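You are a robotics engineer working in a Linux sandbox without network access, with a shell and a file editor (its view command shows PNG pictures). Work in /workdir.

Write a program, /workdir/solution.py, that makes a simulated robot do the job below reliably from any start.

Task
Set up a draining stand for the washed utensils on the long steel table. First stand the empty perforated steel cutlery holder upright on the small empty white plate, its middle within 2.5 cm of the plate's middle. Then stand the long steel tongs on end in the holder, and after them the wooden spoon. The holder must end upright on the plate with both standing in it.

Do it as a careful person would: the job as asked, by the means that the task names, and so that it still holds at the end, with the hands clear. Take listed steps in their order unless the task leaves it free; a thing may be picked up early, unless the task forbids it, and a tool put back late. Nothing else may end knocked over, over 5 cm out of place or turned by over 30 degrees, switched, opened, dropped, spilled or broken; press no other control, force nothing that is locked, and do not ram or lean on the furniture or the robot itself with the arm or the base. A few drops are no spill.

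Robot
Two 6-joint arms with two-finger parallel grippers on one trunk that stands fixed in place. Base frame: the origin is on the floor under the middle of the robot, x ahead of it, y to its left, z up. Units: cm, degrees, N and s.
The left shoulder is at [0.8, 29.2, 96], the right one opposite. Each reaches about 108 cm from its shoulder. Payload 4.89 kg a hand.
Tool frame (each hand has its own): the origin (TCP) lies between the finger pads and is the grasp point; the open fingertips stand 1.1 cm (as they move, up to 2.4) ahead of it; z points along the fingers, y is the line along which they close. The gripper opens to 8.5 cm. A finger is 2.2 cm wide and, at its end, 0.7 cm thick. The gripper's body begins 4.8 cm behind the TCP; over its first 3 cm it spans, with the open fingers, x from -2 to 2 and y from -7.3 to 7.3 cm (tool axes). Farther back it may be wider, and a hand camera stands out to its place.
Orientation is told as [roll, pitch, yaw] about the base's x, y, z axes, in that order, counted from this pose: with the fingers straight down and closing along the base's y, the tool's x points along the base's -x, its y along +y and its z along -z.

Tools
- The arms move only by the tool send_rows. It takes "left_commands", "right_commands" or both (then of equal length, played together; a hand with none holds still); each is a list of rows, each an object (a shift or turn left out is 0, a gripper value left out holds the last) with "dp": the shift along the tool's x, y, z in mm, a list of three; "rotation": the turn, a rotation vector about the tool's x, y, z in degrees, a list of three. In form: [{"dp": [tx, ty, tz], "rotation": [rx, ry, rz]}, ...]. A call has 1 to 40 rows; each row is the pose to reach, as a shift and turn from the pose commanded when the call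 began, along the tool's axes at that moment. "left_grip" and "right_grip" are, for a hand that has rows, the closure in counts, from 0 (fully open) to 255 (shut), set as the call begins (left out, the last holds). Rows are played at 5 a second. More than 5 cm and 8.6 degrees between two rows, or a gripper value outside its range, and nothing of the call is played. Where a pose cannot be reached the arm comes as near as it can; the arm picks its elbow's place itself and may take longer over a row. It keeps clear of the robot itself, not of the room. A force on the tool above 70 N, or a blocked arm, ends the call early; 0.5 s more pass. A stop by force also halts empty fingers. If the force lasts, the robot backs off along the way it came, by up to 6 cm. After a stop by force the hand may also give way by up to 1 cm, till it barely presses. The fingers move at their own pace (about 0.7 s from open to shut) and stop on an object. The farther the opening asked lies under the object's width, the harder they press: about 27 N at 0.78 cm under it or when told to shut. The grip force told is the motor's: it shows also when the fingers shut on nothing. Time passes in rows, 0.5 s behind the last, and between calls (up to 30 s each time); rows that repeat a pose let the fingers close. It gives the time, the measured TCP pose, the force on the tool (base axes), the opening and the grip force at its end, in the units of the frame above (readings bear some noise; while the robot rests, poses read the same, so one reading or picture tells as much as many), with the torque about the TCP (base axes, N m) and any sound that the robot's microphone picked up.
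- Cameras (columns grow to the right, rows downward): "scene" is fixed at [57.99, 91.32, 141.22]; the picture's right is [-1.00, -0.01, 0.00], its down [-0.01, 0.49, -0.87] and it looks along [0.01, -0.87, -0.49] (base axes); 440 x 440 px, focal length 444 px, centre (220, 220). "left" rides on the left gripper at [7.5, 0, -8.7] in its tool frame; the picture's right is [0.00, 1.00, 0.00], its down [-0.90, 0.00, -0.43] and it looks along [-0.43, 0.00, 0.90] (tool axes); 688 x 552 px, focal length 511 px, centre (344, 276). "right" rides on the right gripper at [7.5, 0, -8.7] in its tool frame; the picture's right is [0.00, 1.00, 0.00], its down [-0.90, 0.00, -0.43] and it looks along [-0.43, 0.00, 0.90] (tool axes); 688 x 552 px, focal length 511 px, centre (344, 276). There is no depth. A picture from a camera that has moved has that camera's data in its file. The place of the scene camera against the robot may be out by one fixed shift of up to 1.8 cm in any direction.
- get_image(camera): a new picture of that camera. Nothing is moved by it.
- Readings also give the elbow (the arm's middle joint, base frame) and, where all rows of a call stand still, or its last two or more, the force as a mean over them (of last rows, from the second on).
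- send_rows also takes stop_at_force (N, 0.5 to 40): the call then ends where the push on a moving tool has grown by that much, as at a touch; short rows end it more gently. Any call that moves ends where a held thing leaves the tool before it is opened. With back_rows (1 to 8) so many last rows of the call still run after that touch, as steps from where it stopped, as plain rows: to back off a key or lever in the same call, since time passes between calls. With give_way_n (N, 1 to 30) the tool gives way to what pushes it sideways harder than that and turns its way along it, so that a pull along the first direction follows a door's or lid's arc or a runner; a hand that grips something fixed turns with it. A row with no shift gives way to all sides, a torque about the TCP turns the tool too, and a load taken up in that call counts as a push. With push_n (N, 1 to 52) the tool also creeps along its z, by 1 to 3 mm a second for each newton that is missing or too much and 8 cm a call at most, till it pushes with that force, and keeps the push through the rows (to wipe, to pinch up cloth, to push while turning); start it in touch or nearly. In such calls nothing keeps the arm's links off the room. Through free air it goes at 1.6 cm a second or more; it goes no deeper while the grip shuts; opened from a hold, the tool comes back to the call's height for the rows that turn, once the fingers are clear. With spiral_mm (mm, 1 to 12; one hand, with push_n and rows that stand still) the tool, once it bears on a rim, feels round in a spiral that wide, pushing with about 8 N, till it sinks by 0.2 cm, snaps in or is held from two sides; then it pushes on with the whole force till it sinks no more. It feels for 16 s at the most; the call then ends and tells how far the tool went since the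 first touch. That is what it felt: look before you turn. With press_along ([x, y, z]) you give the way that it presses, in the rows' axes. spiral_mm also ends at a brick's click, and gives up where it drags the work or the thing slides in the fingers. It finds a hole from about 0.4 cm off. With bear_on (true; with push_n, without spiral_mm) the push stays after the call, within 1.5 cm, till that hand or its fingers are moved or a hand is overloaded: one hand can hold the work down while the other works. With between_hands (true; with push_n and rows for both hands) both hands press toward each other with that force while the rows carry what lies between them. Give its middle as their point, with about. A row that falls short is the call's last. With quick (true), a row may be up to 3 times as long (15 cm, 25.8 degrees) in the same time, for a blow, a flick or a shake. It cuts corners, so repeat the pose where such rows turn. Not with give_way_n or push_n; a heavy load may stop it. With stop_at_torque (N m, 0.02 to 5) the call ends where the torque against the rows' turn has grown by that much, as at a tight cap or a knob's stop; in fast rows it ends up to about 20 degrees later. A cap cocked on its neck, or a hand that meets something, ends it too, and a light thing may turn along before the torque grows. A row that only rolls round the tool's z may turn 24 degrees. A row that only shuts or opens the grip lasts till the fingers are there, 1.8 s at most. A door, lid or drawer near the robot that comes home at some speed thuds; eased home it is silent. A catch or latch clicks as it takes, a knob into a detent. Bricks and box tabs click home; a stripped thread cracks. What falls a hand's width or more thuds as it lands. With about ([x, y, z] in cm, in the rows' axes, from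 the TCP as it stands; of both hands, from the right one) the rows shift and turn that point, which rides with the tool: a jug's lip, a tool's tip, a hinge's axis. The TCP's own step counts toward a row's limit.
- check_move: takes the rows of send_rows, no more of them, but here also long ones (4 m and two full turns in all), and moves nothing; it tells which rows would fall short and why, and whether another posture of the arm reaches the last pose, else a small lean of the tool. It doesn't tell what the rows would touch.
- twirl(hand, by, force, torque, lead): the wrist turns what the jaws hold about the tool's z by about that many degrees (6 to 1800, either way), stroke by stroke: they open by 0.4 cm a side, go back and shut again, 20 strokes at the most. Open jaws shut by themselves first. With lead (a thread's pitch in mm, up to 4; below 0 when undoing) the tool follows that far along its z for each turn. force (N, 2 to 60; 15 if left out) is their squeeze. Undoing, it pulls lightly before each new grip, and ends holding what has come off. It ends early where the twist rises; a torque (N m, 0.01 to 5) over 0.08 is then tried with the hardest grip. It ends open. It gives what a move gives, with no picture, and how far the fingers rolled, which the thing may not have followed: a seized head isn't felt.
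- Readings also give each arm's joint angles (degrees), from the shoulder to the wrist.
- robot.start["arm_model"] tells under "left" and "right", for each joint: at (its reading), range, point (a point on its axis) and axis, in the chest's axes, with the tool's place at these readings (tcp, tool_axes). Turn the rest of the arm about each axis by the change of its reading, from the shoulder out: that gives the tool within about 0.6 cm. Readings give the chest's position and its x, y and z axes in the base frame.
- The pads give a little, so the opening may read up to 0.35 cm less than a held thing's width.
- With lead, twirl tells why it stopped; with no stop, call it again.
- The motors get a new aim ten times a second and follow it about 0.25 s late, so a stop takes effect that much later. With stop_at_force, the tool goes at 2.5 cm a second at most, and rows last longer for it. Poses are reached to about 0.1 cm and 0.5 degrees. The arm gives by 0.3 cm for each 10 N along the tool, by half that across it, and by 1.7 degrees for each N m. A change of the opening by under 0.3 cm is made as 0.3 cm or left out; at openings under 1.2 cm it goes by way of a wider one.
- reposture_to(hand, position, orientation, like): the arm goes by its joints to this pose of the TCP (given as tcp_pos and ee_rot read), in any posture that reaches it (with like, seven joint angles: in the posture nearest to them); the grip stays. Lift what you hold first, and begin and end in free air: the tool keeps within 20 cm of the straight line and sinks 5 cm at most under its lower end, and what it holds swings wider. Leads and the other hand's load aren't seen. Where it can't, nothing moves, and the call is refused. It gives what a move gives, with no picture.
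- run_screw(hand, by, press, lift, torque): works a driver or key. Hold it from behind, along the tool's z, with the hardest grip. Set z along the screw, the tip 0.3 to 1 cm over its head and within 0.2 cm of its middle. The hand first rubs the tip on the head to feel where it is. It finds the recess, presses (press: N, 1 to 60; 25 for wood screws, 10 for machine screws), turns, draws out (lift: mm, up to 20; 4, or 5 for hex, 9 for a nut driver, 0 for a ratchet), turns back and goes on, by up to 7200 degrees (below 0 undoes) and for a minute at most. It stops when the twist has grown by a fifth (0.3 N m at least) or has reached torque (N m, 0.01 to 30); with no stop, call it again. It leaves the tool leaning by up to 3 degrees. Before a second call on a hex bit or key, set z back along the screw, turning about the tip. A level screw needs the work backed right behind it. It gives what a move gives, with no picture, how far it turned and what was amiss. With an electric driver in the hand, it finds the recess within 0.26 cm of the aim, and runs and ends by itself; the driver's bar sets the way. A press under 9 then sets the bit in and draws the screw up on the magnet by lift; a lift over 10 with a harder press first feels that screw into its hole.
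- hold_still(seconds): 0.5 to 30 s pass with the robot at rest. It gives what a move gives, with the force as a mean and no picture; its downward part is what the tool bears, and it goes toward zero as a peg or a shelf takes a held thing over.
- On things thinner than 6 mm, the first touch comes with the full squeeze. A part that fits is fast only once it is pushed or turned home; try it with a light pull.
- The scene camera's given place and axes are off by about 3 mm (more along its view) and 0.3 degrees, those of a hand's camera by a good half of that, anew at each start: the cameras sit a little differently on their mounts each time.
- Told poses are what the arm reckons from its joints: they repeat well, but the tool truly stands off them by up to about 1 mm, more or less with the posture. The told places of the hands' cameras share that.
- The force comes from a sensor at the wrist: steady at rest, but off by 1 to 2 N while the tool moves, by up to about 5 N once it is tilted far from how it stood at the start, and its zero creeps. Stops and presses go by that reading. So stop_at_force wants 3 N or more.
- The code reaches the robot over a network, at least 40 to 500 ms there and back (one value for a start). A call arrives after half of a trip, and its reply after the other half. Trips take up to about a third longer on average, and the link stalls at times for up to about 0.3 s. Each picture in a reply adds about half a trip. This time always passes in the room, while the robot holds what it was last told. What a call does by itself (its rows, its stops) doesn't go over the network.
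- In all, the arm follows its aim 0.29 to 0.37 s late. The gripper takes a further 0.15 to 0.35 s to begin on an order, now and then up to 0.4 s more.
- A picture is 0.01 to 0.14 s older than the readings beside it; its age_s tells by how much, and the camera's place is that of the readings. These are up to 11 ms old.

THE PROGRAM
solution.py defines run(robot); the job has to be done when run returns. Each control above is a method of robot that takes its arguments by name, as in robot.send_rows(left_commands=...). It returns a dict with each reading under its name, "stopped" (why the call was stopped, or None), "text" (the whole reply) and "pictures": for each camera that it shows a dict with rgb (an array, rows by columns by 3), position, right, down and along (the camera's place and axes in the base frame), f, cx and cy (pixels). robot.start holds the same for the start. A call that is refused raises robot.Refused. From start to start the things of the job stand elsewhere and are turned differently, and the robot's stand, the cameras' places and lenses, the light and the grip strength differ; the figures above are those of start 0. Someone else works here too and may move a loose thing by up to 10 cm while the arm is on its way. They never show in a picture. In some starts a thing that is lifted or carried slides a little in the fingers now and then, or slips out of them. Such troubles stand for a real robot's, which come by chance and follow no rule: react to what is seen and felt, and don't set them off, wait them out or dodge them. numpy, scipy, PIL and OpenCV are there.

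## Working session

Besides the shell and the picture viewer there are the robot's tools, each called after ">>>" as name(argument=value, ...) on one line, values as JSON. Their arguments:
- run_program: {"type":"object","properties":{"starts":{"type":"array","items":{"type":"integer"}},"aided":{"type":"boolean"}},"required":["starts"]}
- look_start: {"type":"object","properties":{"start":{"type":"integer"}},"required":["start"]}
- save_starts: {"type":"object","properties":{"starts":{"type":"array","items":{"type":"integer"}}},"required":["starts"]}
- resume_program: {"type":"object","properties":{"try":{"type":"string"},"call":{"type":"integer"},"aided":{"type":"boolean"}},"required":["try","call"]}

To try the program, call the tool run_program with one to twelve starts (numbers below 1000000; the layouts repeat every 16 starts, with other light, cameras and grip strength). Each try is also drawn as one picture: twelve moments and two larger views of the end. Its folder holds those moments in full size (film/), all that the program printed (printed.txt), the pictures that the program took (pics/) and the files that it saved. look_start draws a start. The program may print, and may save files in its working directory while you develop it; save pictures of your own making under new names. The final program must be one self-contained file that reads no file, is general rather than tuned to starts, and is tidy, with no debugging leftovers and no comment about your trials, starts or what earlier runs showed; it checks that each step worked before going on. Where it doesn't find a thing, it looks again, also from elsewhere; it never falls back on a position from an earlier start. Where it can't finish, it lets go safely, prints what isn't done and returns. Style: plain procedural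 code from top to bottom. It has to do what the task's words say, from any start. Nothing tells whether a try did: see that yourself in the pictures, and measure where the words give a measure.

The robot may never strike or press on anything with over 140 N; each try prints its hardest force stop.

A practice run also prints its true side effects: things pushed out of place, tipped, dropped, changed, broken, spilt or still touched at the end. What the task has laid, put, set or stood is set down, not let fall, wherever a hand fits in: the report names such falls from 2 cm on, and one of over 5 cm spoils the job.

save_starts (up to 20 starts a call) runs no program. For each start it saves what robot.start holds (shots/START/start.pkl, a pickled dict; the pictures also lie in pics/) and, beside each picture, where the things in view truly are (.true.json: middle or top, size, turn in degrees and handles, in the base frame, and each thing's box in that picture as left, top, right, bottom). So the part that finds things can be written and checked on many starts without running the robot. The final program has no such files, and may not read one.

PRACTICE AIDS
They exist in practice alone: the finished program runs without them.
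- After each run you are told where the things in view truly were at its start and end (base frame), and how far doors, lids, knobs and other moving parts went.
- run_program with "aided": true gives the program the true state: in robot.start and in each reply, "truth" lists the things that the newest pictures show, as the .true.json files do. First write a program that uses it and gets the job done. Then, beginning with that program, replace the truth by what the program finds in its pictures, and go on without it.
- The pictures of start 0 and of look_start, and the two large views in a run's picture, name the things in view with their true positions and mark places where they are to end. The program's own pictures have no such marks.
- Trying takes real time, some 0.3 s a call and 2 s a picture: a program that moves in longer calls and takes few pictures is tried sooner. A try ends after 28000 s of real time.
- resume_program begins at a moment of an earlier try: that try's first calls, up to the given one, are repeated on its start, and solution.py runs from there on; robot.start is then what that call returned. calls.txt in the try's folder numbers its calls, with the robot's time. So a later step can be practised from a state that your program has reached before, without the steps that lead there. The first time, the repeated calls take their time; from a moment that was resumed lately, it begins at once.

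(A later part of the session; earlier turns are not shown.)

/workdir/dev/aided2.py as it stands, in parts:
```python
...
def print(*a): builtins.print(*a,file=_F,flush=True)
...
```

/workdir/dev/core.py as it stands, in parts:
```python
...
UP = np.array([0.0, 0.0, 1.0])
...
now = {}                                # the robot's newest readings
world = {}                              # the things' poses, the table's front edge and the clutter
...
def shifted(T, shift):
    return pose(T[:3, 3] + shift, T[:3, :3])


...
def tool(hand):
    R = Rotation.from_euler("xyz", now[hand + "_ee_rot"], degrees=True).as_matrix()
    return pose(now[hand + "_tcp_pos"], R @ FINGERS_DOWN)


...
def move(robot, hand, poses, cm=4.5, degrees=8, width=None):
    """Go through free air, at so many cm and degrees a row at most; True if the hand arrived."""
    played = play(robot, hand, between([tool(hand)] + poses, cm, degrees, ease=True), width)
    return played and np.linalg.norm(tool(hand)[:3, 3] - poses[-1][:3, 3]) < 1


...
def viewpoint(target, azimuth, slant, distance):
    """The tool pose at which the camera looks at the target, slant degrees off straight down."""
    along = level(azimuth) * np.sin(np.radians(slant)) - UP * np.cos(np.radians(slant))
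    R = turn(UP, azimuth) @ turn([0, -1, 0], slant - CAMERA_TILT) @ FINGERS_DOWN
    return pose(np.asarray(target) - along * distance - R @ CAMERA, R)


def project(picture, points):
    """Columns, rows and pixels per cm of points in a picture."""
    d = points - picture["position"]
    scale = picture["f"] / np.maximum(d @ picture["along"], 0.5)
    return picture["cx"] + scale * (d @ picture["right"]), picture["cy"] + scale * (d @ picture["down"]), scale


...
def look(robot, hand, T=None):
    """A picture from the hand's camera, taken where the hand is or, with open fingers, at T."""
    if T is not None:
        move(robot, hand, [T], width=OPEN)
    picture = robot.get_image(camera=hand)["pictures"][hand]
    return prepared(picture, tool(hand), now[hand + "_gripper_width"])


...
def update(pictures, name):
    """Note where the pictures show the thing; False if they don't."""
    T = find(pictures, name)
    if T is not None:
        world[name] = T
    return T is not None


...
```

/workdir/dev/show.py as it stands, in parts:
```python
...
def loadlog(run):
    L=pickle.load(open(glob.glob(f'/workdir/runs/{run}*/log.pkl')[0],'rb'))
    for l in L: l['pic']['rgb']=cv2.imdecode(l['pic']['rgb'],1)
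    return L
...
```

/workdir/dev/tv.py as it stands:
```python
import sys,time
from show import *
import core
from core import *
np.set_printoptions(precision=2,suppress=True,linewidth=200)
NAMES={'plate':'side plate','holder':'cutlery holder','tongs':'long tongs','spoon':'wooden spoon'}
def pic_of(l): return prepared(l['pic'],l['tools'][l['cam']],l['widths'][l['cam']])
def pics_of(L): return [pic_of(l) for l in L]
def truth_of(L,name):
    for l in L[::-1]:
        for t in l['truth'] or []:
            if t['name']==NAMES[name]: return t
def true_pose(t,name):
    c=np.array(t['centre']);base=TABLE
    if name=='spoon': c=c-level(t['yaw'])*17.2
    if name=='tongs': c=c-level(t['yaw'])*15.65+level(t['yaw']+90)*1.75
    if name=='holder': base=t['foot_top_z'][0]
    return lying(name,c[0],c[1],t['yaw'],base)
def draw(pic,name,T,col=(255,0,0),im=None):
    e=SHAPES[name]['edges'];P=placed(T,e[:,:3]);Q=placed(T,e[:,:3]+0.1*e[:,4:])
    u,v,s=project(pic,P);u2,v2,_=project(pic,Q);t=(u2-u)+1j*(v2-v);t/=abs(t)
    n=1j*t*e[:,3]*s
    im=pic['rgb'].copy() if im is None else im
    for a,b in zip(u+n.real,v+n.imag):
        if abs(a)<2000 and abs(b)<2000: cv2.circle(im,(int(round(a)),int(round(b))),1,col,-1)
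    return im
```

```bash
cd /workdir; grep -v "^  pic" runs/029_start39/out.txt | cut -c1-190 | sed -n '48,200p' | grep -v reachable
```

```text
t=88.7 l [52.52, 26.32, 134.61] [-0.3, -44.9, -64.7] w 8.52 F [-0.6, 2.3, -0.9]    
t=91.9 r [55.34, -37.97, 123.92] [0.2, -5.3, 0.0] w 8.52 F [-1.2, -0.1, -0.7]    
t=93.7 r [61.61, -47.91, 126.43] [-0.3, 4.1, 0.1] w 8.52 F [-0.4, 0.3, -0.2]    
  fit['tongs'] -> [<[ 62.42 -26.87  85.8 ] x[ 0.23 -0.97  0.  ]>,[0.45 0.46]] cpu 0.2 ([64.4, -42.7, 86.3], -77.0, 0, [85.0, 87.6])
  locate['right', 'tongs'] -> True cpu 1.6
  plan_pick['right', 'tongs'] -> [<[ 63.59 -46.24  88.03] x[-0.19  0.92  0.33]>,2.40,<[17.37  0.31  8.94] x[-0.93  0.12 -0.34]>,[<[ 63.59 -46.24  89.23] x[-0.19  0.92  0.33]>,<[ 60.95 -43.5 
t=101.3 r [57.4, -57.16, 115.37] [15.8, 19.3, -78.7] w 2.4 F [-2.4, -0.4, -0.2]    
t=103.7 r [60.47, -51.71, 101.61] [15.9, 19.3, -78.1] w 2.4 F [-2.2, -0.2, 0.3]    
  fit['tongs'] -> [<[ 62.51 -26.8   85.8 ] x[ 0.23 -0.97  0.  ]>,[0.51]] cpu 0.1 ([64.4, -42.7, 86.3], -77.0, 0, [85.0, 87.6])
t=106.1 r [62.7, -48.02, 92.57] [15.8, 19.3, -78.5] w 2.4 F [-1.6, -0.1, -0.2]    
  fit['tongs'] -> [<[ 62.8  -27.47  85.8 ] x[ 0.23 -0.97  0.  ]>,[0.54]] cpu 0.1 ([64.4, -42.7, 86.3], -77.0, 0, [85.0, 87.6])
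t=109.2 r [63.71, -46.57, 88.92] [15.8, 19.3, -78.5] w 2.4 F [-1.9, 0.3, 0.7] {'stop_at_force': 5}   
t=113.4 r [63.87, -46.29, 88.03] [15.8, 19.3, -78.5] w 2.4 F [-1.6, -0.3, 1.3] {'stop_at_force': 4}  STOP stopped in row 18 (right hand): the force on the tool changed by as mu 
t=114.4 r [63.88, -46.21, 88.21] [15.8, 19.3, -78.5] w 2.4 F [-1.4, -0.2, -0.1]    
  fit['tongs'] -> [<[ 62.63 -26.81  85.8 ] x[ 0.23 -0.97  0.  ]>,[0.54]] cpu 0.1 ([64.4, -42.7, 86.3], -77.0, 0, [85.0, 87.6])
  reach_down['right', 'tongs'] -> True cpu 0.4 ([64.4, -42.7, 86.3], -77.0, 0, [85.0, 87.6])
t=117.1 r [63.88, -46.22, 88.21] [16.3, 19.1, -78.3] w 0.24 F [-1.2, -0.5, -0.3]    
t=118.6 r [60.94, -43.55, 90.58] [16.1, 19.6, -72.3] w 0.0 F [-1.5, -0.1, 0.1]   STOP stopped in row 4 (right hand): the held thing left the tool; the comma 
t=123.3 r [60.92, -43.49, 120.97] [15.8, 19.2, -72.4] w 0.0 F [-2.0, 0.7, 0.4]    
t=124.2 l [52.52, 26.29, 134.58] [-0.3, -44.8, -64.6] w 8.52 F [-1.0, 2.4, -0.9]    
t=127.9 r [55.32, -37.89, 124.0] [0.1, -5.9, 0.0] w 8.52 F [-0.3, -0.5, -0.7]    
t=129.8 r [61.64, -47.92, 126.35] [0.2, 4.5, 0.0] w 8.52 F [-0.4, 0.3, 0.4]    
  fit['tongs'] -> [<[ 61.16 -26.1   85.8 ] x[ 0.34 -0.94  0.  ]>,[0.46 0.46]] cpu 0.4 ([65.0, -41.6, 86.3], -70.0, 0, [85.0, 87.6])
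  locate['right', 'tongs'] -> True cpu 1.9
  plan_pick['right', 'tongs'] -> [<[ 65.22 -48.13  88.03] x[-0.3   0.9   0.33]>,2.40,<[20.19  0.31  9.96] x[-0.93  0.12 -0.34]>,[<[ 65.22 -48.13  89.23] x[-0.3   0.9   0.33]>,<[ 61.49 -46.07
t=137.4 r [60.42, -59.77, 115.33] [15.9, 18.9, -71.7] w 2.4 F [-2.2, 0.3, 0.3]    
t=139.8 r [62.74, -53.92, 101.61] [15.9, 19.6, -71.9] w 2.4 F [-0.8, -0.1, 0.3]    
  fit['tongs'] -> [<[ 61.34 -26.08  85.8 ] x[ 0.34 -0.94  0.  ]>,[0.5]] cpu 0.1 ([65.0, -41.6, 86.3], -70.0, 0, [85.0, 87.6])
t=141.9 r [64.54, -50.0, 92.61] [15.8, 19.2, -71.8] w 2.4 F [-1.5, 0.0, 0.7]    
  fit['tongs'] -> [<[ 61.1  -26.25  85.8 ] x[ 0.35 -0.94  0.  ]>,[0.54]] cpu 0.1 ([65.0, -41.6, 86.3], -70.0, 0, [85.0, 87.6])
t=145.1 r [65.17, -48.5, 88.88] [15.8, 19.2, -71.8] w 2.4 F [-2.2, -0.4, 0.8] {'stop_at_force': 5}   
t=149.4 r [65.37, -48.13, 88.02] [15.8, 19.2, -71.8] w 2.4 F [-2.0, 0.5, 0.6] {'stop_at_force': 4}  STOP stopped in row 19 (right hand): the force on the tool changed by as mu 
t=150.3 r [65.36, -48.13, 88.22] [15.8, 19.2, -71.8] w 2.4 F [-1.8, 0.1, 0.3]    
  fit['tongs'] -> [<[ 61.07 -25.84  85.8 ] x[ 0.35 -0.94  0.  ]>,[0.54]] cpu 0.1 ([65.0, -41.6, 86.3], -70.0, 0, [85.0, 87.6])
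  reach_down['right', 'tongs'] -> True cpu 0.3 ([65.0, -41.6, 86.3], -70.0, 0, [85.0, 87.6])
t=153.1 r [65.36, -48.14, 88.24] [16.0, 19.6, -71.8] w 0.24 F [-1.5, -0.3, 0.5]    
t=154.6 r [61.46, -46.08, 90.51] [15.8, 19.0, -73.6] w 0.24 F [-1.5, 0.4, -0.9]    
t=157.1 r [61.45, -46.08, 101.83] [16.1, 19.1, -73.5] w 0.0 F [-1.8, -0.3, 0.8]   STOP stopped in row 10 (right hand): the held thing left the tool; the comm 
t=160.3 r [61.53, -46.16, 121.01] [16.0, 19.2, -73.5] w 0.0 F [-1.5, 0.3, 0.1]    
t=161.2 l [52.52, 26.29, 134.58] [-0.3, -44.8, -64.6] w 8.52 F [-1.1, 1.8, -0.4]    
t=165.1 r [55.34, -36.53, 123.91] [-0.1, -5.5, -0.5] w 8.52 F [-0.5, 0.0, -0.3]    
t=167.0 r [61.69, -46.51, 126.5] [0.2, 4.5, 0.3] w 8.52 F [0.1, 0.3, 0.7]    
  fit['tongs'] -> [<[ 52.8  -26.06  85.8 ] x[ 0.59 -0.81  0.  ]>,[0.44 0.42]] cpu 0.2 ([60.7, -39.8, 86.3], -54.0, 1, [84.9, 87.7])
  locate['right', 'tongs'] -> True cpu 1.4
  plan_pick['right', 'tongs'] -> [<[ 61.39 -43.47  88.03] x[-0.53  0.78  0.33]>,2.40,<[17.37  0.31  8.94] x[-0.93  0.12 -0.34]>,[<[ 61.39 -43.47  89.23] x[-0.53  0.78  0.33]>,<[ 61.07 -42.84
t=173.2 r [59.98, -56.03, 115.22] [15.8, 19.3, -55.7] w 2.4 F [-2.1, 0.5, 1.2]    
t=175.5 r [60.78, -49.72, 101.66] [15.8, 19.2, -55.7] w 2.4 F [-1.8, 0.3, 0.4]    
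  fit['tongs'] -> [<[ 52.72 -25.96  85.8 ] x[ 0.59 -0.8   0.  ]>,[0.53]] cpu 0.1 ([60.7, -39.8, 86.3], -54.0, 1, [84.9, 87.7])
t=177.7 r [61.25, -45.46, 92.61] [16.0, 19.0, -55.5] w 2.4 F [-2.0, 0.4, 1.1]    
  fit['tongs'] -> [<[ 52.93 -26.04  85.8 ] x[ 0.59 -0.81  0.  ]>,[0.56]] cpu 0.1 ([60.7, -39.8, 86.3], -54.0, 1, [84.9, 87.7])
t=180.8 r [61.48, -43.83, 88.89] [16.0, 19.6, -55.5] w 2.4 F [-1.6, -0.4, 1.2] {'stop_at_force': 5}   
t=184.9 r [61.47, -43.4, 88.04] [16.0, 19.6, -55.5] w 2.4 F [-2.5, 0.3, 1.0] {'stop_at_force': 4}  STOP stopped in row 17 (right hand): the force on the tool changed by as mu 
t=185.8 r [61.57, -43.4, 88.26] [16.0, 19.5, -55.5] w 2.4 F [-2.8, 1.3, 0.7]    
  fit['tongs'] -> [<[ 52.92 -25.91  85.8 ] x[ 0.59 -0.81  0.  ]>,[0.57]] cpu 0.1 ([60.7, -39.8, 86.3], -54.0, 1, [84.9, 87.7])
  reach_down['right', 'tongs'] -> True cpu 0.3 ([60.7, -39.8, 86.3], -54.0, 1, [84.9, 87.7])
t=188.6 r [61.46, -43.39, 88.26] [15.6, 19.1, -55.6] w 0.24 F [-2.2, -0.1, 0.3]    
t=190.7 r [61.11, -42.87, 90.51] [16.0, 19.5, -75.3] w 0.24 F [-1.9, -0.6, -0.9]    
t=196.0 r [60.97, -42.83, 121.01] [16.0, 19.3, -75.8] w 0.24 F [-1.7, 0.1, -1.3]    
  plan_stand['right', 'tongs'] -> [0.00,[ 72.23 -11.4   86.  ],[ 71.36 -11.6   99.  ],[ 73.89 -11.01  99.  ],13.11] cpu 0.0
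t=203.7 r [67.97, -15.16, 123.86] [23.7, -72.5, -9.2] w 0.24 F [-3.5, 0.1, -3.9]    
  fit['holder'] -> [<[ 70.29 -11.88  99.  ] x[1. 0. 0.]>,[0.6]] cpu 0.1 ([70.6, -11.9, 92.5], -105.0, 0, [85.7, 99.2])
  fit['tongs'] -> [<[ 70.76 -12.1  104.58] x[-0.06  0.    1.  ]>,[0.32]] cpu 0.2 ([70.0, -13.8, 120.5], -170.0, 94, [104.7, 136.3])
t=205.4 r [68.19, -14.99, 122.11] [27.1, -73.0, -12.5] w 0.24 F [-3.5, 0.3, -2.9]    
t=214.2 r [73.02, -13.88, 107.03] [17.2, -62.2, -3.8] w 0.24 F [-3.3, 0.2, -3.0] {'stop_at_force': 4}   
t=218.4 r [72.97, -13.91, 105.92] [17.3, -62.3, -3.9] w 0.24 F [-3.0, -0.3, -1.0] {'stop_at_force': 3}  STOP stopped in row 18 (right hand): the force on the tool changed by as mu 
t=220.7 r [73.05, -13.91, 105.92] [16.6, -61.9, -3.2] w 1.39 F [-2.4, -0.3, -2.3]    
t=224.7 r [68.78, -15.03, 108.11] [16.5, -61.9, -3.2] w 1.39 F [-2.8, 0.4, -3.1]    
t=227.2 r [57.5, -18.2, 126.1] [16.5, -61.9, -3.2] w 1.39 F [-2.7, 0.6, -3.1]    
  put_in['right', 'tongs'] -> True cpu 0.4 ([67.9, -15.4, 99.8], -112.0, 90, [84.4, 115.3])
t=228.9 l [53.14, 12.8, 128.56] [0.3, -29.4, -55.2] w 8.52 F [0.2, 2.2, -0.3]    
t=232.0 r [53.18, -36.58, 128.54] [-0.1, -29.9, 55.0] w 8.52 F [-1.6, 0.8, 0.7]    
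  fit['plate'] -> [<[ 70.38 -12.    86.75] x[1. 0. 0.]>,[0.24 0.46]] cpu 0.2 ([70.7, -11.8, 85.9], -86.0, 0, [85.0, 86.8])
  fit['holder'] -> [<[ 70.43 -11.88  99.  ] x[1. 0. 0.]>,[0.42 0.37]] cpu 0.2 ([70.7, -11.8, 92.5], -105.0, 0, [85.7, 99.2])
  fit['tongs'] -> [<[ 72.52 -11.35  86.59] x[-0.17 -0.19  0.97]>,[0.3  0.32]] cpu 1.3 ([67.9, -15.4, 99.8], -112.0, 90, [84.4, 115.3])
  fit['tongs'] -> [<[ 72.35 -11.33  86.61] x[-0.16 -0.19  0.97]>,[0.31 0.33]] cpu 0.4 ([67.9, -15.4, 99.8], -112.0, 90, [84.4, 115.3])
  stands_in_holder['tongs'] -> False cpu 1.7 ([67.9, -15.4, 99.8], -112.0, 90, [84.4, 115.3])
t=236.3 l [40.89, 4.96, 123.03] [-0.2, -39.9, -29.6] w 8.52 F [0.7, 1.9, -0.3]    
t=238.3 r [40.97, -29.08, 123.02] [0.2, -39.5, 30.1] w 8.52 F [-2.2, 0.2, 0.1]    
  fit['plate'] -> [<[ 70.21 -11.88  86.75] x[1. 0. 0.]>,[0.42 0.46]] cpu 0.2 ([70.7, -11.8, 85.9], -86.0, 0, [85.0, 86.8])
  fit['holder'] -> [<[ 70.57 -11.81  99.  ] x[1. 0. 0.]>,[0.51 0.35]] cpu 0.2 ([70.7, -11.8, 92.5], -105.0, 0, [85.7, 99.2])
  fit['tongs'] -> [<[69.71 -7.67 89.42] x[-0.14 -0.08  0.99]>,[0.21 0.4 ]] cpu 1.2 ([67.9, -15.4, 99.8], -112.0, 90, [84.4, 115.3])
  fit['tongs'] -> [<[69.78 -7.7  89.25] x[-0.14 -0.08  0.99]>,[0.2  0.42]] cpu 0.5 ([67.9, -15.4, 99.8], -112.0, 90, [84.4, 115.3])
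  stands_in_holder['tongs'] -> False cpu 1.7 ([67.9, -15.4, 99.8], -112.0, 90, [84.4, 115.3])
t=243.4 l [63.71, 12.55, 133.3] [0.0, -19.5, -75.0] w 8.52 F [-0.2, 2.0, -1.7]    
t=246.2 r [63.54, -36.42, 133.46] [-0.2, -19.6, 74.9] w 8.52 F [-1.3, 0.3, 1.3]    
  fit['plate'] -> [<[ 70.6  -11.95  86.75] x[1. 0. 0.]>,[0.16 0.41]] cpu 0.2 ([70.7, -11.8, 85.9], -86.0, 0, [85.0, 86.8])
  fit['holder'] -> [<[ 70.71 -11.79  99.  ] x[1. 0. 0.]>,[0.35 0.41]] cpu 0.2 ([70.7, -11.8, 92.5], -105.0, 0, [85.7, 99.2])
  fit['tongs'] -> [<[70.53 -9.45 86.95] x[-0.17 -0.34  0.92]>,[0.33 0.2 ]] cpu 1.2 ([67.9, -15.4, 99.8], -112.0, 90, [84.4, 115.3])
  fit['tongs'] -> [<[70.64 -9.22 87.07] x[-0.18 -0.35  0.92]>,[0.33 0.2 ]] cpu 0.4 ([67.9, -15.4, 99.8], -112.0, 90, [84.4, 115.3])
  stands_in_holder['tongs'] -> False cpu 1.6 ([67.9, -15.4, 99.8], -112.0, 90, [84.4, 115.3])
  inspect[] -> [] cpu 6.7
t=250.8 r [43.77, -44.09, 134.6] [-0.2, -44.7, 50.1] w 8.52 F [-2.9, -0.4, 0.0]    
t=254.5 l [55.23, -5.91, 124.02] [-0.2, -5.6, -0.4] w 8.52 F [0.4, -0.6, 0.4]    
t=256.1 l [58.05, -10.31, 124.97] [-0.1, -1.3, 0.1] w 8.52 F [0.6, 0.7, -0.1]  ERR 6.8 q [34.9, 47.8, 0.0, 3.8, 52.6, 90.7, 34.9]  
  fit['tongs'] -> [<[59.72 -6.41 85.8 ] x[ 0.12 -0.99  0.  ]>,[0.29 0.31]] cpu 0.2 ([67.9, -15.4, 99.8], -112.0, 90, [84.4, 115.3])
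  locate['left', 'tongs'] -> True cpu 1.6
  plan_pick['left', 'tongs'] -> None cpu 1.5
  plan_drag['left', 'tongs'] -> None cpu 0.0
  plan_pick['left', 'tongs'] -> None cpu 1.9
  plan_pick['left', 'tongs'] -> None cpu 2.3
t=267.2 l [52.99, 26.36, 134.54] [-0.4, -44.6, -64.8] w 8.52 F [-0.6, 3.1, -1.1]    
t=270.3 r [55.23, -17.79, 123.92] [-0.1, -5.3, 0.2] w 8.52 F [-0.1, 0.4, 0.0]    
t=272.2 r [61.57, -27.84, 126.39] [0.4, 4.2, -0.2] w 8.52 F [-0.1, 0.6, 0.1]    
  fit['tongs'] -> [<[59.64 -6.3  85.8 ] x[ 0.13 -0.99  0.  ]>,[0.25 0.38]] cpu 0.2 ([67.9, -15.4, 99.8], -112.0, 90, [84.4, 115.3])
  locate['right', 'tongs'] -> True cpu 1.6
  plan_pick['right', 'tongs'] -> None cpu 1.3
  plan_drag['right', 'tongs'] -> None cpu 0.0
  plan_pick['right', 'tongs'] -> None cpu 1.7
  plan_pick['right', 'tongs'] -> None cpu 2.2
t=279.9 l [52.89, 26.39, 134.53] [0.2, -44.9, -65.1] w 8.52 F [-0.5, 2.5, -1.3]    
t=281.7 r [55.28, -17.7, 123.93] [-0.3, -5.4, 0.0] w 8.52 F [-0.5, -0.2, 0.1]    
t=283.5 r [61.68, -27.68, 126.5] [0.2, 4.5, 0.1] w 8.52 F [-0.7, -0.3, 0.8]    
  fit['tongs'] -> [<[59.71 -6.97 85.8 ] x[ 0.12 -0.99  0.  ]>,[0.24 0.41]] cpu 0.3 ([67.9, -15.4, 99.8], -112.0, 90, [84.4, 115.3])
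  locate['right', 'tongs'] -> True cpu 1.6
  plan_pick['right', 'tongs'] -> [<[ 58.78 -26.35  88.03] x[-0.09  0.94  0.33]>,2.40,<[17.37  0.31  8.94] x[-0.93  0.12 -0.34]>,[<[ 58.78 -26.35  89.23] x[-0.09  0.94  0.33]>,<[ 60.18 -35.25
t=290.6 r [51.57, -36.66, 115.18] [16.2, 19.3, -84.3] w 2.45 F [-1.7, 0.1, 0.3]    
t=292.9 r [55.14, -31.51, 101.69] [15.8, 19.2, -84.5] w 2.45 F [-1.8, -0.1, 0.5]    
  fit['tongs'] -> [<[59.57 -9.09 85.8 ] x[ 0.13 -0.99  0.  ]>,[0.26]] cpu 0.1 ([67.9, -15.4, 99.8], -112.0, 90, [84.4, 115.3])
  reach_down['right', 'tongs'] -> False cpu 0.1 ([67.9, -15.4, 99.8], -112.0, 90, [84.4, 115.3])
t=295.1 r [55.1, -31.5, 101.7] [15.8, 19.2, -84.5] w 2.45 F [-1.7, 0.2, 0.4]    
t=296.8 r [54.14, -32.84, 105.26] [15.9, 19.2, -84.5] w 2.45 F [-1.8, 0.6, -0.9]    
t=299.3 r [47.82, -41.75, 129.0] [15.9, 19.2, -84.5] w 2.45 F [-2.2, -1.1, 0.3]    
t=303.1 l [44.04, 34.05, 125.04] [0.2, 0.2, 0.1] w 8.52 F [1.1, -0.2, 0.8]    
t=307.2 r [44.0, -34.03, 125.03] [0.1, 0.0, -0.1] w 8.52 F [0.4, 0.1, 0.2]    
END [('plate', ([70.7, -11.8, 85.9], -86.0, 0, [85.0, 86.8])), ('holder', ([70.7, -11.8, 92.5], -105.0, 0, [85.7, 99.2])), ('tongs', ([67.9, -15.4, 99.8], -112.0, 90, [84.4, 115.3])), ('spoo
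```

View /workdir/runs/029_start39/film.png

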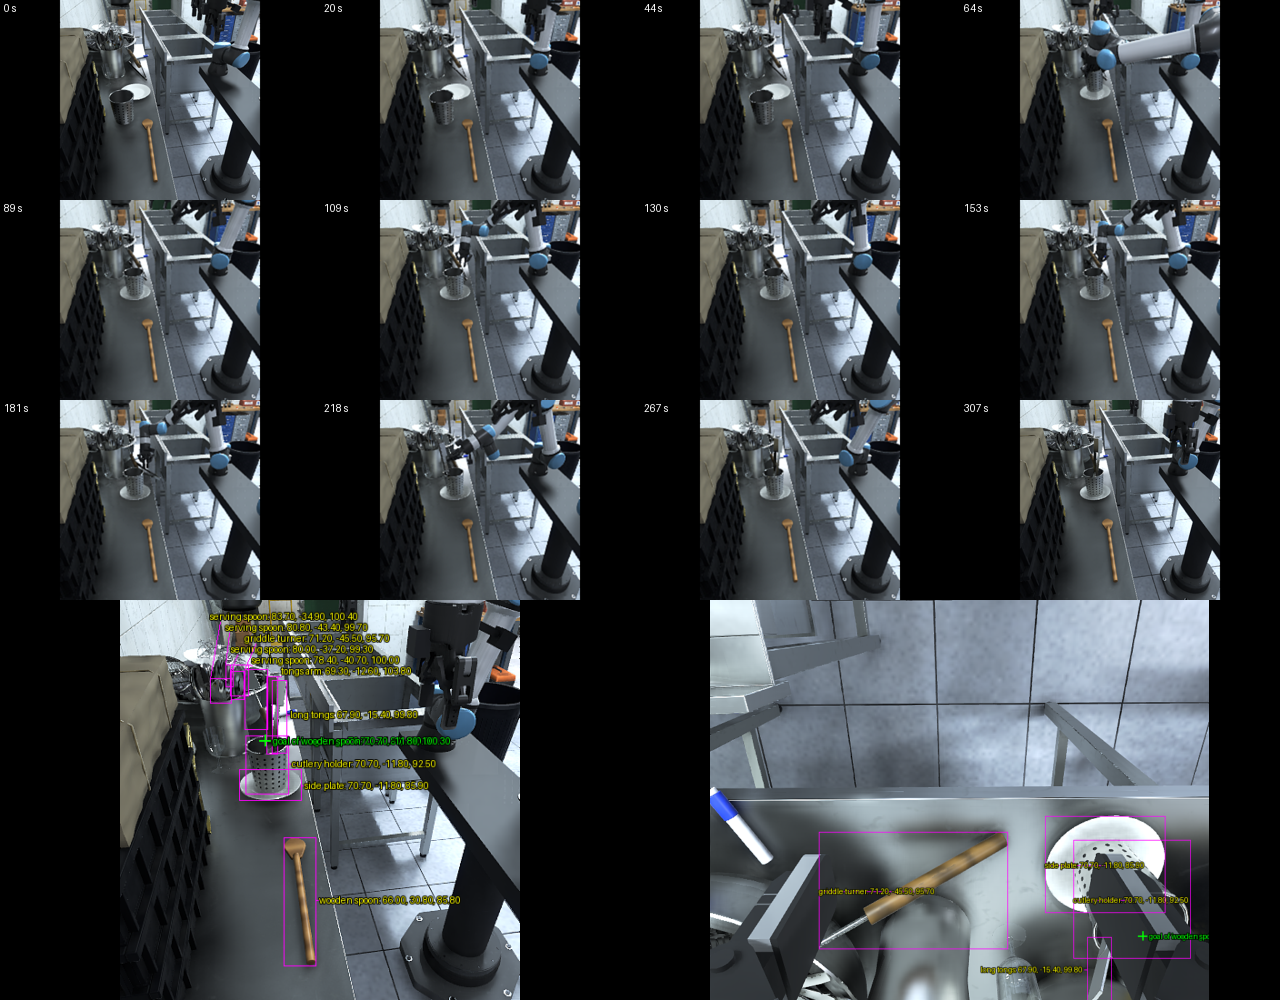

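```bash
cd /workdir/dev; cat show.py | head -40; cat > t12.py <<'EOF'
from tv import *
L=loadlog('029_start39')
idx=[i for i,l in enumerate(L) if l['tag']=='inspect'][2:]
print(idx)
ims=[]
for i in idx:
    p=pic_of(L[i]); world.update(L[i]['world'])
    c=world['holder'][:3,3]+UP*5
    u,v,s=project(p,c[None]); u,v=int(u[0]),int(v[0])
    im=np.pad(p['rgb'],((300,300),(300,300),(0,0)))[v+300-200:v+300+200,u+300-130:u+300+130]
    ims.append(cv2.resize(im[::-1,::-1],None,fx=1.6,fy=1.6))
cv2.imwrite('t.png',np.vstack([np.hstack(ims[:3]),np.hstack(ims[3:6])])[...,::-1])
for t in L[idx[0]]['truth']:
    if 'tongs' in t['name']: print(t)
EOF
python3 t12.py
```

```text
import sys,pickle,cv2,numpy as np,glob,re
def loadlog(run):
    L=pickle.load(open(glob.glob(f'/workdir/runs/{run}*/log.pkl')[0],'rb'))
    for l in L: l['pic']['rgb']=cv2.imdecode(l['pic']['rgb'],1)
    return L
def sheet(ims,cols,sc,names=None,out='/workdir/dev/t.png'):
    o=[]
    H=max(i.shape[0] for i in ims); W=max(i.shape[1] for i in ims)
    for k,i in enumerate(ims):
        c=np.zeros((H,W,3),np.uint8); c[:i.shape[0],:i.shape[1]]=i if i.ndim==3 else i[...,None]
        c=cv2.resize(c,None,fx=sc,fy=sc,interpolation=cv2.INTER_AREA if sc<1 else cv2.INTER_CUBIC)
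        if names: cv2.putText(c,names[k],(3,14),0,0.5,(255,255,0),1)
        o.append(c)
    while len(o)%cols: o.append(np.zeros_like(o[0]))
    cv2.imwrite(out,np.vstack([np.hstack(o[i:i+cols]) for i in range(0,len(o),cols)])[...,::-1])
if __name__=='__main__':
    ims=[];nm=[]
    for run in sys.argv[4:]:
        for k,l in enumerate(loadlog(run)):
            if re.search(sys.argv[3],f"{k}:{l['tag']}_{l['cam']}"): ims.append(l['pic']['rgb']); nm.append(f"{run} {k}:{l['tag']}_{l['cam']}")
    sheet(ims,int(sys.argv[1]),float(sys.argv[2]),nm)
[39, 40, 41, 42, 43, 44]
{'name': 'long tongs', 'centre': [67.9, -15.4, 99.8], 'size': [31.5, 4.9, 2.6], 'yaw': -112.0, 'tilt': 90, 'foot_top_z': [84.4, 115.3]}
{'name': 'tongs arm', 'centre': [69.3, -12.6, 103.8], 'moves': 'turns', 'axis': [0.93, -0.37, 0.0], 'pivot': [72.0, -8.7, 86.7], 'now': -0.0, 'shut_open': [0.0, 14.0]}
```

View /workdir/dev/t.png

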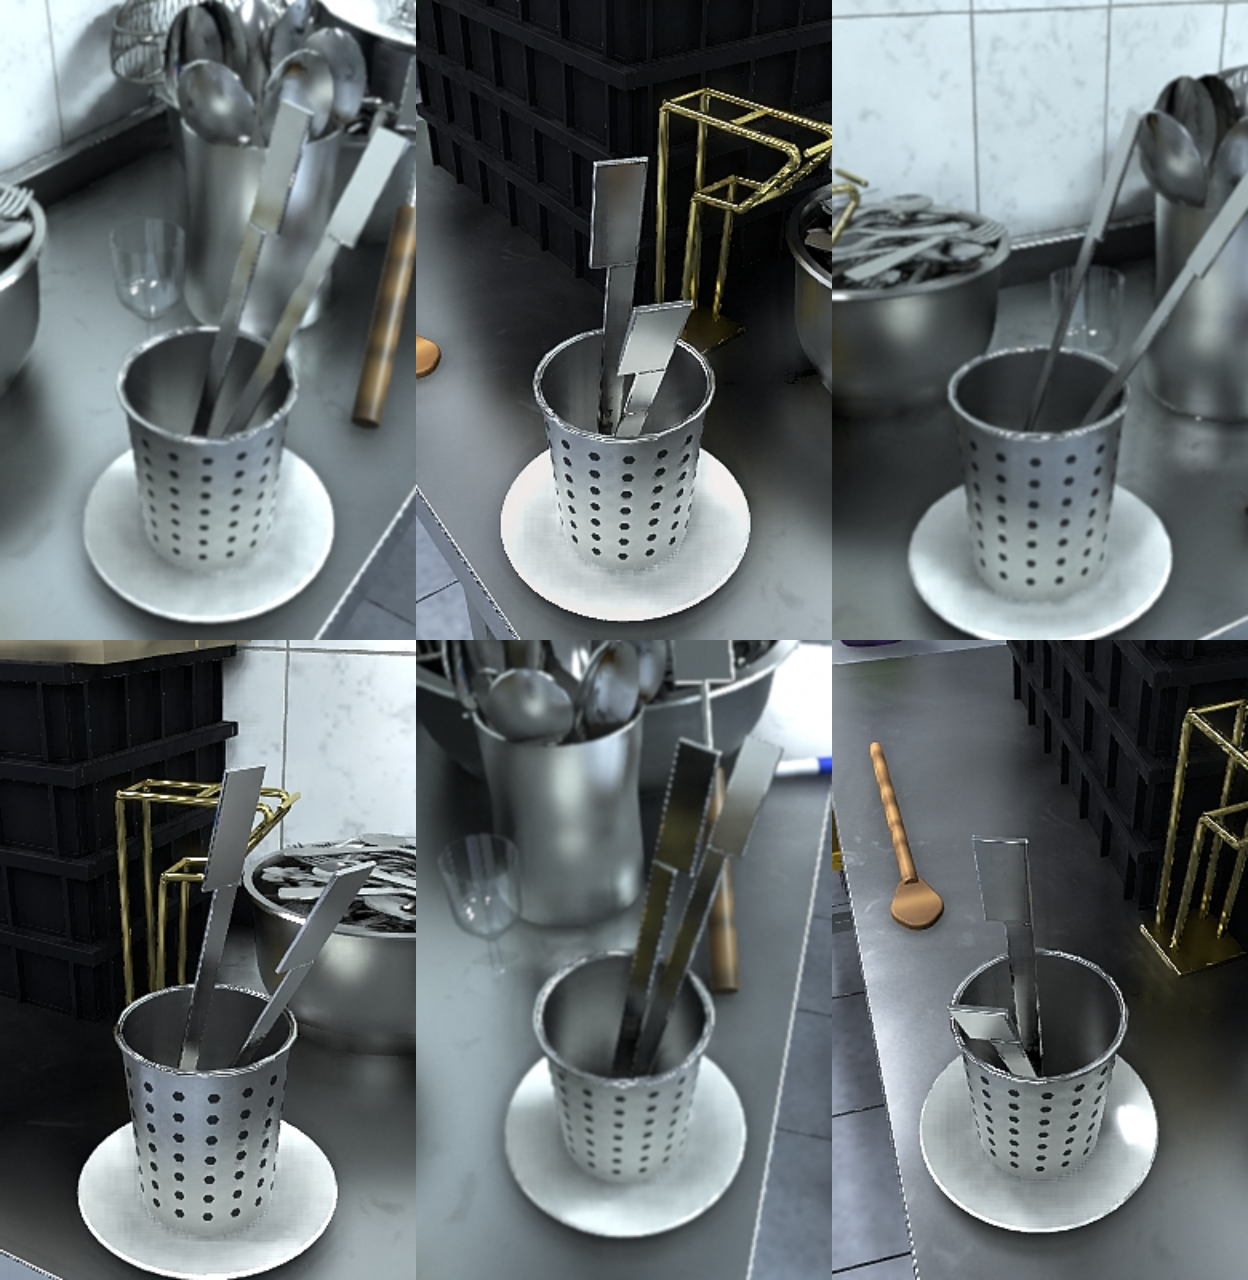

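```bash
cd /workdir/dev; grep -nE " (11[4-9]|15[0-7])\.[0-9] s" ../runs/029_start39/calls.txt; cat > diag.py <<'EOF'


def run(robot):
    now.update(robot.start)
    look(robot,"left",viewpoint([68,-48,95],-75,72,40))
    T=tool("right")
    def rep(k):
        r=robot.get_image(camera="left")
        print(k,now["time"],now["right_gripper_width"],now["right_contact_force"],now["right_torque"],[(t["centre"],t["yaw"],t["tilt"]) for t in r["truth"] if t["name"] in("griddle turner","long tongs")])
    rep(0)
    for dz in (3,5,7,8.5,10,11.5,13,16,20):
        ok=move(robot,"right",[shifted(T,[0,0,dz])],cm=1.2); rep(dz)
        if now["stopped"]: print(now["text"][:900]); break
EOF
cat core.py diag.py > ../solution.py; for r in 029_start3*; do :; done; grep -l "left the tool" ../runs/*/out.txt
```

```text
69:69 114.4 s send_rows
70:70 114.4 s get_image
71:71 117.1 s send_rows
72:72 118.6 s send_rows
87:87 150.3 s send_rows
88:88 150.4 s get_image
89:89 153.1 s send_rows
90:90 154.6 s send_rows
91:91 157.1 s send_rows
../runs/006_start1/out.txt
../runs/006_start6/out.txt
../runs/007_start1/out.txt
../runs/029_start37/out.txt
../runs/029_start39/out.txt
```

>>> resume_program(try="029_start39", call=90, aided=true)

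```text
start 39: the program ran to its end; ended at 163 s after 9 calls; force stops 0; side effects: none; picture: runs/030_start39/film.png
truly, at the start (base frame, cm): cutlery holder middle [77.0, 11.0, 91.8], turned -90.0 degrees; side plate middle [70.7, -11.8, 85.9], turned -86.0 degrees; long tongs middle [64.4, -42.7, 86.3], turned -77.0 degrees; wooden spoon middle [66.0, 30.8, 85.8], turned -90.0 degrees
truly, at the end (base frame, cm): cutlery holder middle [70.6, -11.9, 92.5], turned -105.0 degrees; side plate middle [70.7, -11.8, 85.9], turned -86.0 degrees; long tongs middle [60.4, -40.0, 86.3], turned -52.0 degrees; wooden spoon middle [66.0, 30.8, 85.8], turned -90.0 degrees; griddle turner middle [71.2, -45.5, 95.7], turned -73.0 degrees; tongs arm middle [65.4, -39.2, 86.0], turned to -0.0 degrees (shut 0.0, open 14.0); serving spoon middle [78.4, -40.7, 100.0], turned 119.0 degrees; serving spoon middle [80.8, -43.4, 99.7], turned 92.0 degrees; serving spoon middle [80.0, -37.2, 99.3], turned 136.0 degrees; table fork middle [71.6, -66.5, 97.0], turned 103.0 degrees; table fork middle [79.0, -58.8, 94.9], turned -105.0 degrees; marker pen middle [63.6, -66.8, 85.9], turned -156.0 degrees; table spoon middle [81.5, -56.4, 98.3], turned -96.0 degrees; tall steel pot middle [84.1, -39.9, 95.0], turned -90.0 degrees; serving spoon middle [83.5, -45.8, 100.0], turned -62.0 degrees; table spoon middle [72.4, -65.9, 94.2], turned -84.0 degrees
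truly, parts that move: tongs arm turns from 0 (shut) to 14 (open) degrees: -0 at the start, -0 to -0 on the way, -0 at the end
0 159.2 0.24 [-1.1, 0.1, -0.9] [-0.03, -0.14, -0.02] [([61.2, -39.6, 88.6], -72.0, 14), ([71.2, -45.5, 95.7], -73.0, 27)]
3 161.0 0.24 [-1.2, 0.1, -1.6] [-0.01, -0.14, -0.02] [([61.2, -39.6, 91.6], -72.0, 14), ([71.2, -45.5, 95.7], -73.0, 27)]
5 162.4 0.0 [-1.2, 0.6, 0.2] [-0.04, -0.14, -0.03] [([60.5, -40.0, 87.0], -54.0, 5), ([71.2, -45.5, 95.7], -73.0, 27)]
7 162.9 0.0 [-1.6, 0.2, 0.3] [0.01, -0.19, -0.04] [([60.4, -40.0, 86.3], -52.0, 1), ([71.2, -45.5, 95.7], -73.0, 27)]
time: 162.9
left_tcp_pos: [61.13, -22.26, 106.86]
left_ee_rot: [-0.1, -46.3, -74.9]
left_contact_force: [-1.0, 2.9, -0.9]
left_torque: [-0.36, -0.2, 0.03]
left_gripper_width: 8.52
left_finger_force: 0.0
left_joint angles: [32.0, 33.5, 0.0, 77.4, 148.2, 60.4, -32.8]
left_elbow: [25.49, 28.99, 131.52]
right_tcp_pos: [61.44, -46.06, 95.49]
right_ee_rot: [16.0, 19.3, -73.5]
right_contact_force: [-1.6, 0.2, 0.3]
right_torque: [0.01, -0.19, -0.04]
right_gripper_width: 0.0
right_finger_force: 19.2
right_joint angles: [-29.2, 10.2, 0.0, 110.5, 118.5, 65.2, 46.5]
right_elbow: [12.91, -45.09, 137.8]
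right joints allow a turn about the tool's z of: [120.0, -220.0]
chest position: [0.01, 0.01, 96.0]
chest axes: [[1.0, 0.0, 0.0], [0.0, 1.0, 0.0], [0.0, 0.0, 1.0]]
stopped in row 1 (right hand): the held thing left the tool; the commanded pose is now the measured one
```

```bash
cd /workdir; grep -v "^  pic" runs/029_start37/out.txt | grep -v reachable | cut -c1-180 | grep -B6 -A12 "left the tool"; grep -h -B3 -A1 "left the tool" runs/006_start1/out.txt runs/006_start6/out.txt runs/007_start1/out.txt | cut -c1-180
```

```text
t=219.8 l [76.48, 40.69, 88.12] [16.0, 19.5, -79.6] w 3.64 F [0.4, -0.3, 1.7] {'stop_at_force': 4}  STOP stopped in row 18 (left hand): the force on the tool changed by as muc 
t=220.8 l [76.47, 40.68, 88.35] [16.1, 19.5, -79.5] w 3.64 F [0.4, -0.8, 1.2]    
  fit['spoon'] -> [<[75.46 61.67 85.8 ] x[ 0.08 -1.    0.  ]>,[0.71]] cpu 0.0 ([76.9, 43.8, 85.8], -85.0, 0, [85.0, 86.6])
  reach_down['left', 'spoon'] -> True cpu 0.3 ([76.9, 43.8, 85.8], -85.0, 0, [85.0, 86.6])
t=223.8 l [76.47, 40.68, 88.36] [16.0, 19.5, -79.5] w 1.52 F [0.6, -0.6, 1.6]    
t=225.0 l [76.47, 40.67, 90.65] [16.0, 19.5, -79.6] w 1.52 F [1.2, -0.6, 0.1]    
t=228.5 l [76.57, 40.66, 110.82] [15.7, 19.3, -79.7] w 0.0 F [0.1, -0.3, 1.2]   STOP stopped in row 15 (left hand): the held thing left the tool; the comma ['heard: thud']
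t=230.8 l [76.52, 40.65, 120.97] [15.6, 19.3, -79.7] w 0.0 F [0.2, -0.5, 0.9]    
t=231.8 r [42.68, -49.98, 134.57] [-0.1, -44.4, 46.9] w 8.52 F [-0.8, -0.4, -1.6]    
t=236.0 l [55.3, 48.33, 123.88] [0.2, -5.9, 0.2] w 8.48 F [0.4, 0.2, 0.2]    
t=238.3 l [61.57, 38.28, 126.47] [-0.2, 4.5, -0.1] w 8.52 F [0.4, 0.9, 0.1]    
  fit['spoon'] -> [<[75.9  60.66 85.8 ] x[ 0.09 -1.    0.  ]>,[0.55 0.58]] cpu 0.2 ([77.4, 43.5, 85.8], -85.0, 0, [85.0, 86.6])
  locate['left', 'spoon'] -> True cpu 0.9
  plan_pick['left', 'spoon'] -> [<[77.04 40.28 88.19] x[-0.17  0.93  0.33]>,3.60,<[18.27 -0.04  9.44] x[-0.94  0.   -0.34]>,[<[77.04 40.28 89.39] x[-0.17  0.93  0.33]>,<[77.04 40.2
t=244.6 l [70.65, 29.45, 115.43] [16.1, 19.2, -79.5] w 3.64 F [0.3, -0.4, 0.8]    
t=247.0 l [73.85, 34.81, 101.77] [15.9, 19.2, -80.0] w 3.64 F [-0.1, -0.1, 1.1]    
  fit['spoon'] -> [<[75.99 60.49 85.8 ] x[ 0.08 -1.    0.  ]>,[0.69]] cpu 0.1 ([77.4, 43.5, 85.8], -85.0, 0, [85.0, 86.6])
t=249.2 l [75.91, 38.49, 92.69] [15.8, 19.2, -79.5] w 3.64 F [0.3, -0.1, 1.4]    
  fit['spoon'] -> [<[76.   60.64 85.8 ] x[ 0.08 -1.    0.  ]>,[0.71]] cpu 0.0 ([77.4, 43.5, 85.8], -85.0, 0, [85.0, 86.6])
  shot tongs_grip right [('tongs', [74.3, -42.7, 86.4], -77.0, 8)]
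t=72.3 right [73.96, -46.51, 91.09] err 0.04 0.1 F [-1.7, -0.5, -0.6] T [-0.02, -0.18, -0.05] w 0.24 36.7 q [-22.8, 29.8, 0.0, 88.8, 115.7, 68.7, 59.4]
  shot tongs_lift right [('tongs', [74.3, -42.7, 89.4], -77.0, 8)]
   STOP right stopped in row 5 (right hand): the held thing left the tool; the commanded pose is now the measured one
t=74.2 right [71.99, -46.52, 96.07] err 0.06 0.2 F [-1.4, -0.5, 0.8] T [0.03, -0.15, -0.03] w 0.0 33.7 q [-23.5, 24.4, 0.0, 89.0, 110.4, 68.7, 58.7]
--
  shot tongs_pre right [('tongs', [64.4, -47.7, 86.3], -77.0, 0)]
t=68.5 right [63.93, -51.55, 88.14] err 0.02 0.0 F [0.1, -0.7, 0.9] T [-0.04, 0.03, 0.07] w 0.25 30.7 q [-31.3, 21.9, 0.0, 105.3, 120.6, 69.2, 50.2]
  shot tongs_grip right [('tongs', [64.3, -47.7, 86.4], -77.0, 7)]
   STOP right stopped in row 5 (right hand): the held thing left the tool; the commanded pose is now the measured one
t=70.4 right [63.95, -51.55, 91.11] err 0.04 0.1 F [1.4, -0.2, 0.5] T [-0.01, 0.19, 0.1] w 0.0 27.6 q [-31.4, 19.5, 0.0, 103.5, 116.5, 69.2, 50.2]
--
73.7 [('long tongs', [74.3, -42.7, 89.3], -77.0, 8), ('tongs arm', [79.1, -44.1, 89.7], None, None)]
t=74.8 right [73.96, -46.55, 92.07] err 0.05 0.0 F [-1.2, -0.6, -0.2] T [0.0, -0.09, -0.02] w 0.24 37.1 q [-22.8, 29.2, 0.0, 88.2, 114.5, 68.7, 59.4]
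74.8 [('long tongs', [74.3, -42.7, 90.3], -77.0, 8), ('tongs arm', [79.1, -44.0, 90.7], None, None)]
   STOP right stopped in row 2 (right hand): the held thing left the tool; the commanded pose is now the measured one
t=76.0 right [73.96, -46.43, 93.08] err 0.07 0.1 F [-1.4, -0.6, 0.5] T [0.05, -0.16, -0.04] w 0.0 33.7 q [-22.7, 28.6, 0.0, 87.5, 113.2, 68.7, 59.5]
```

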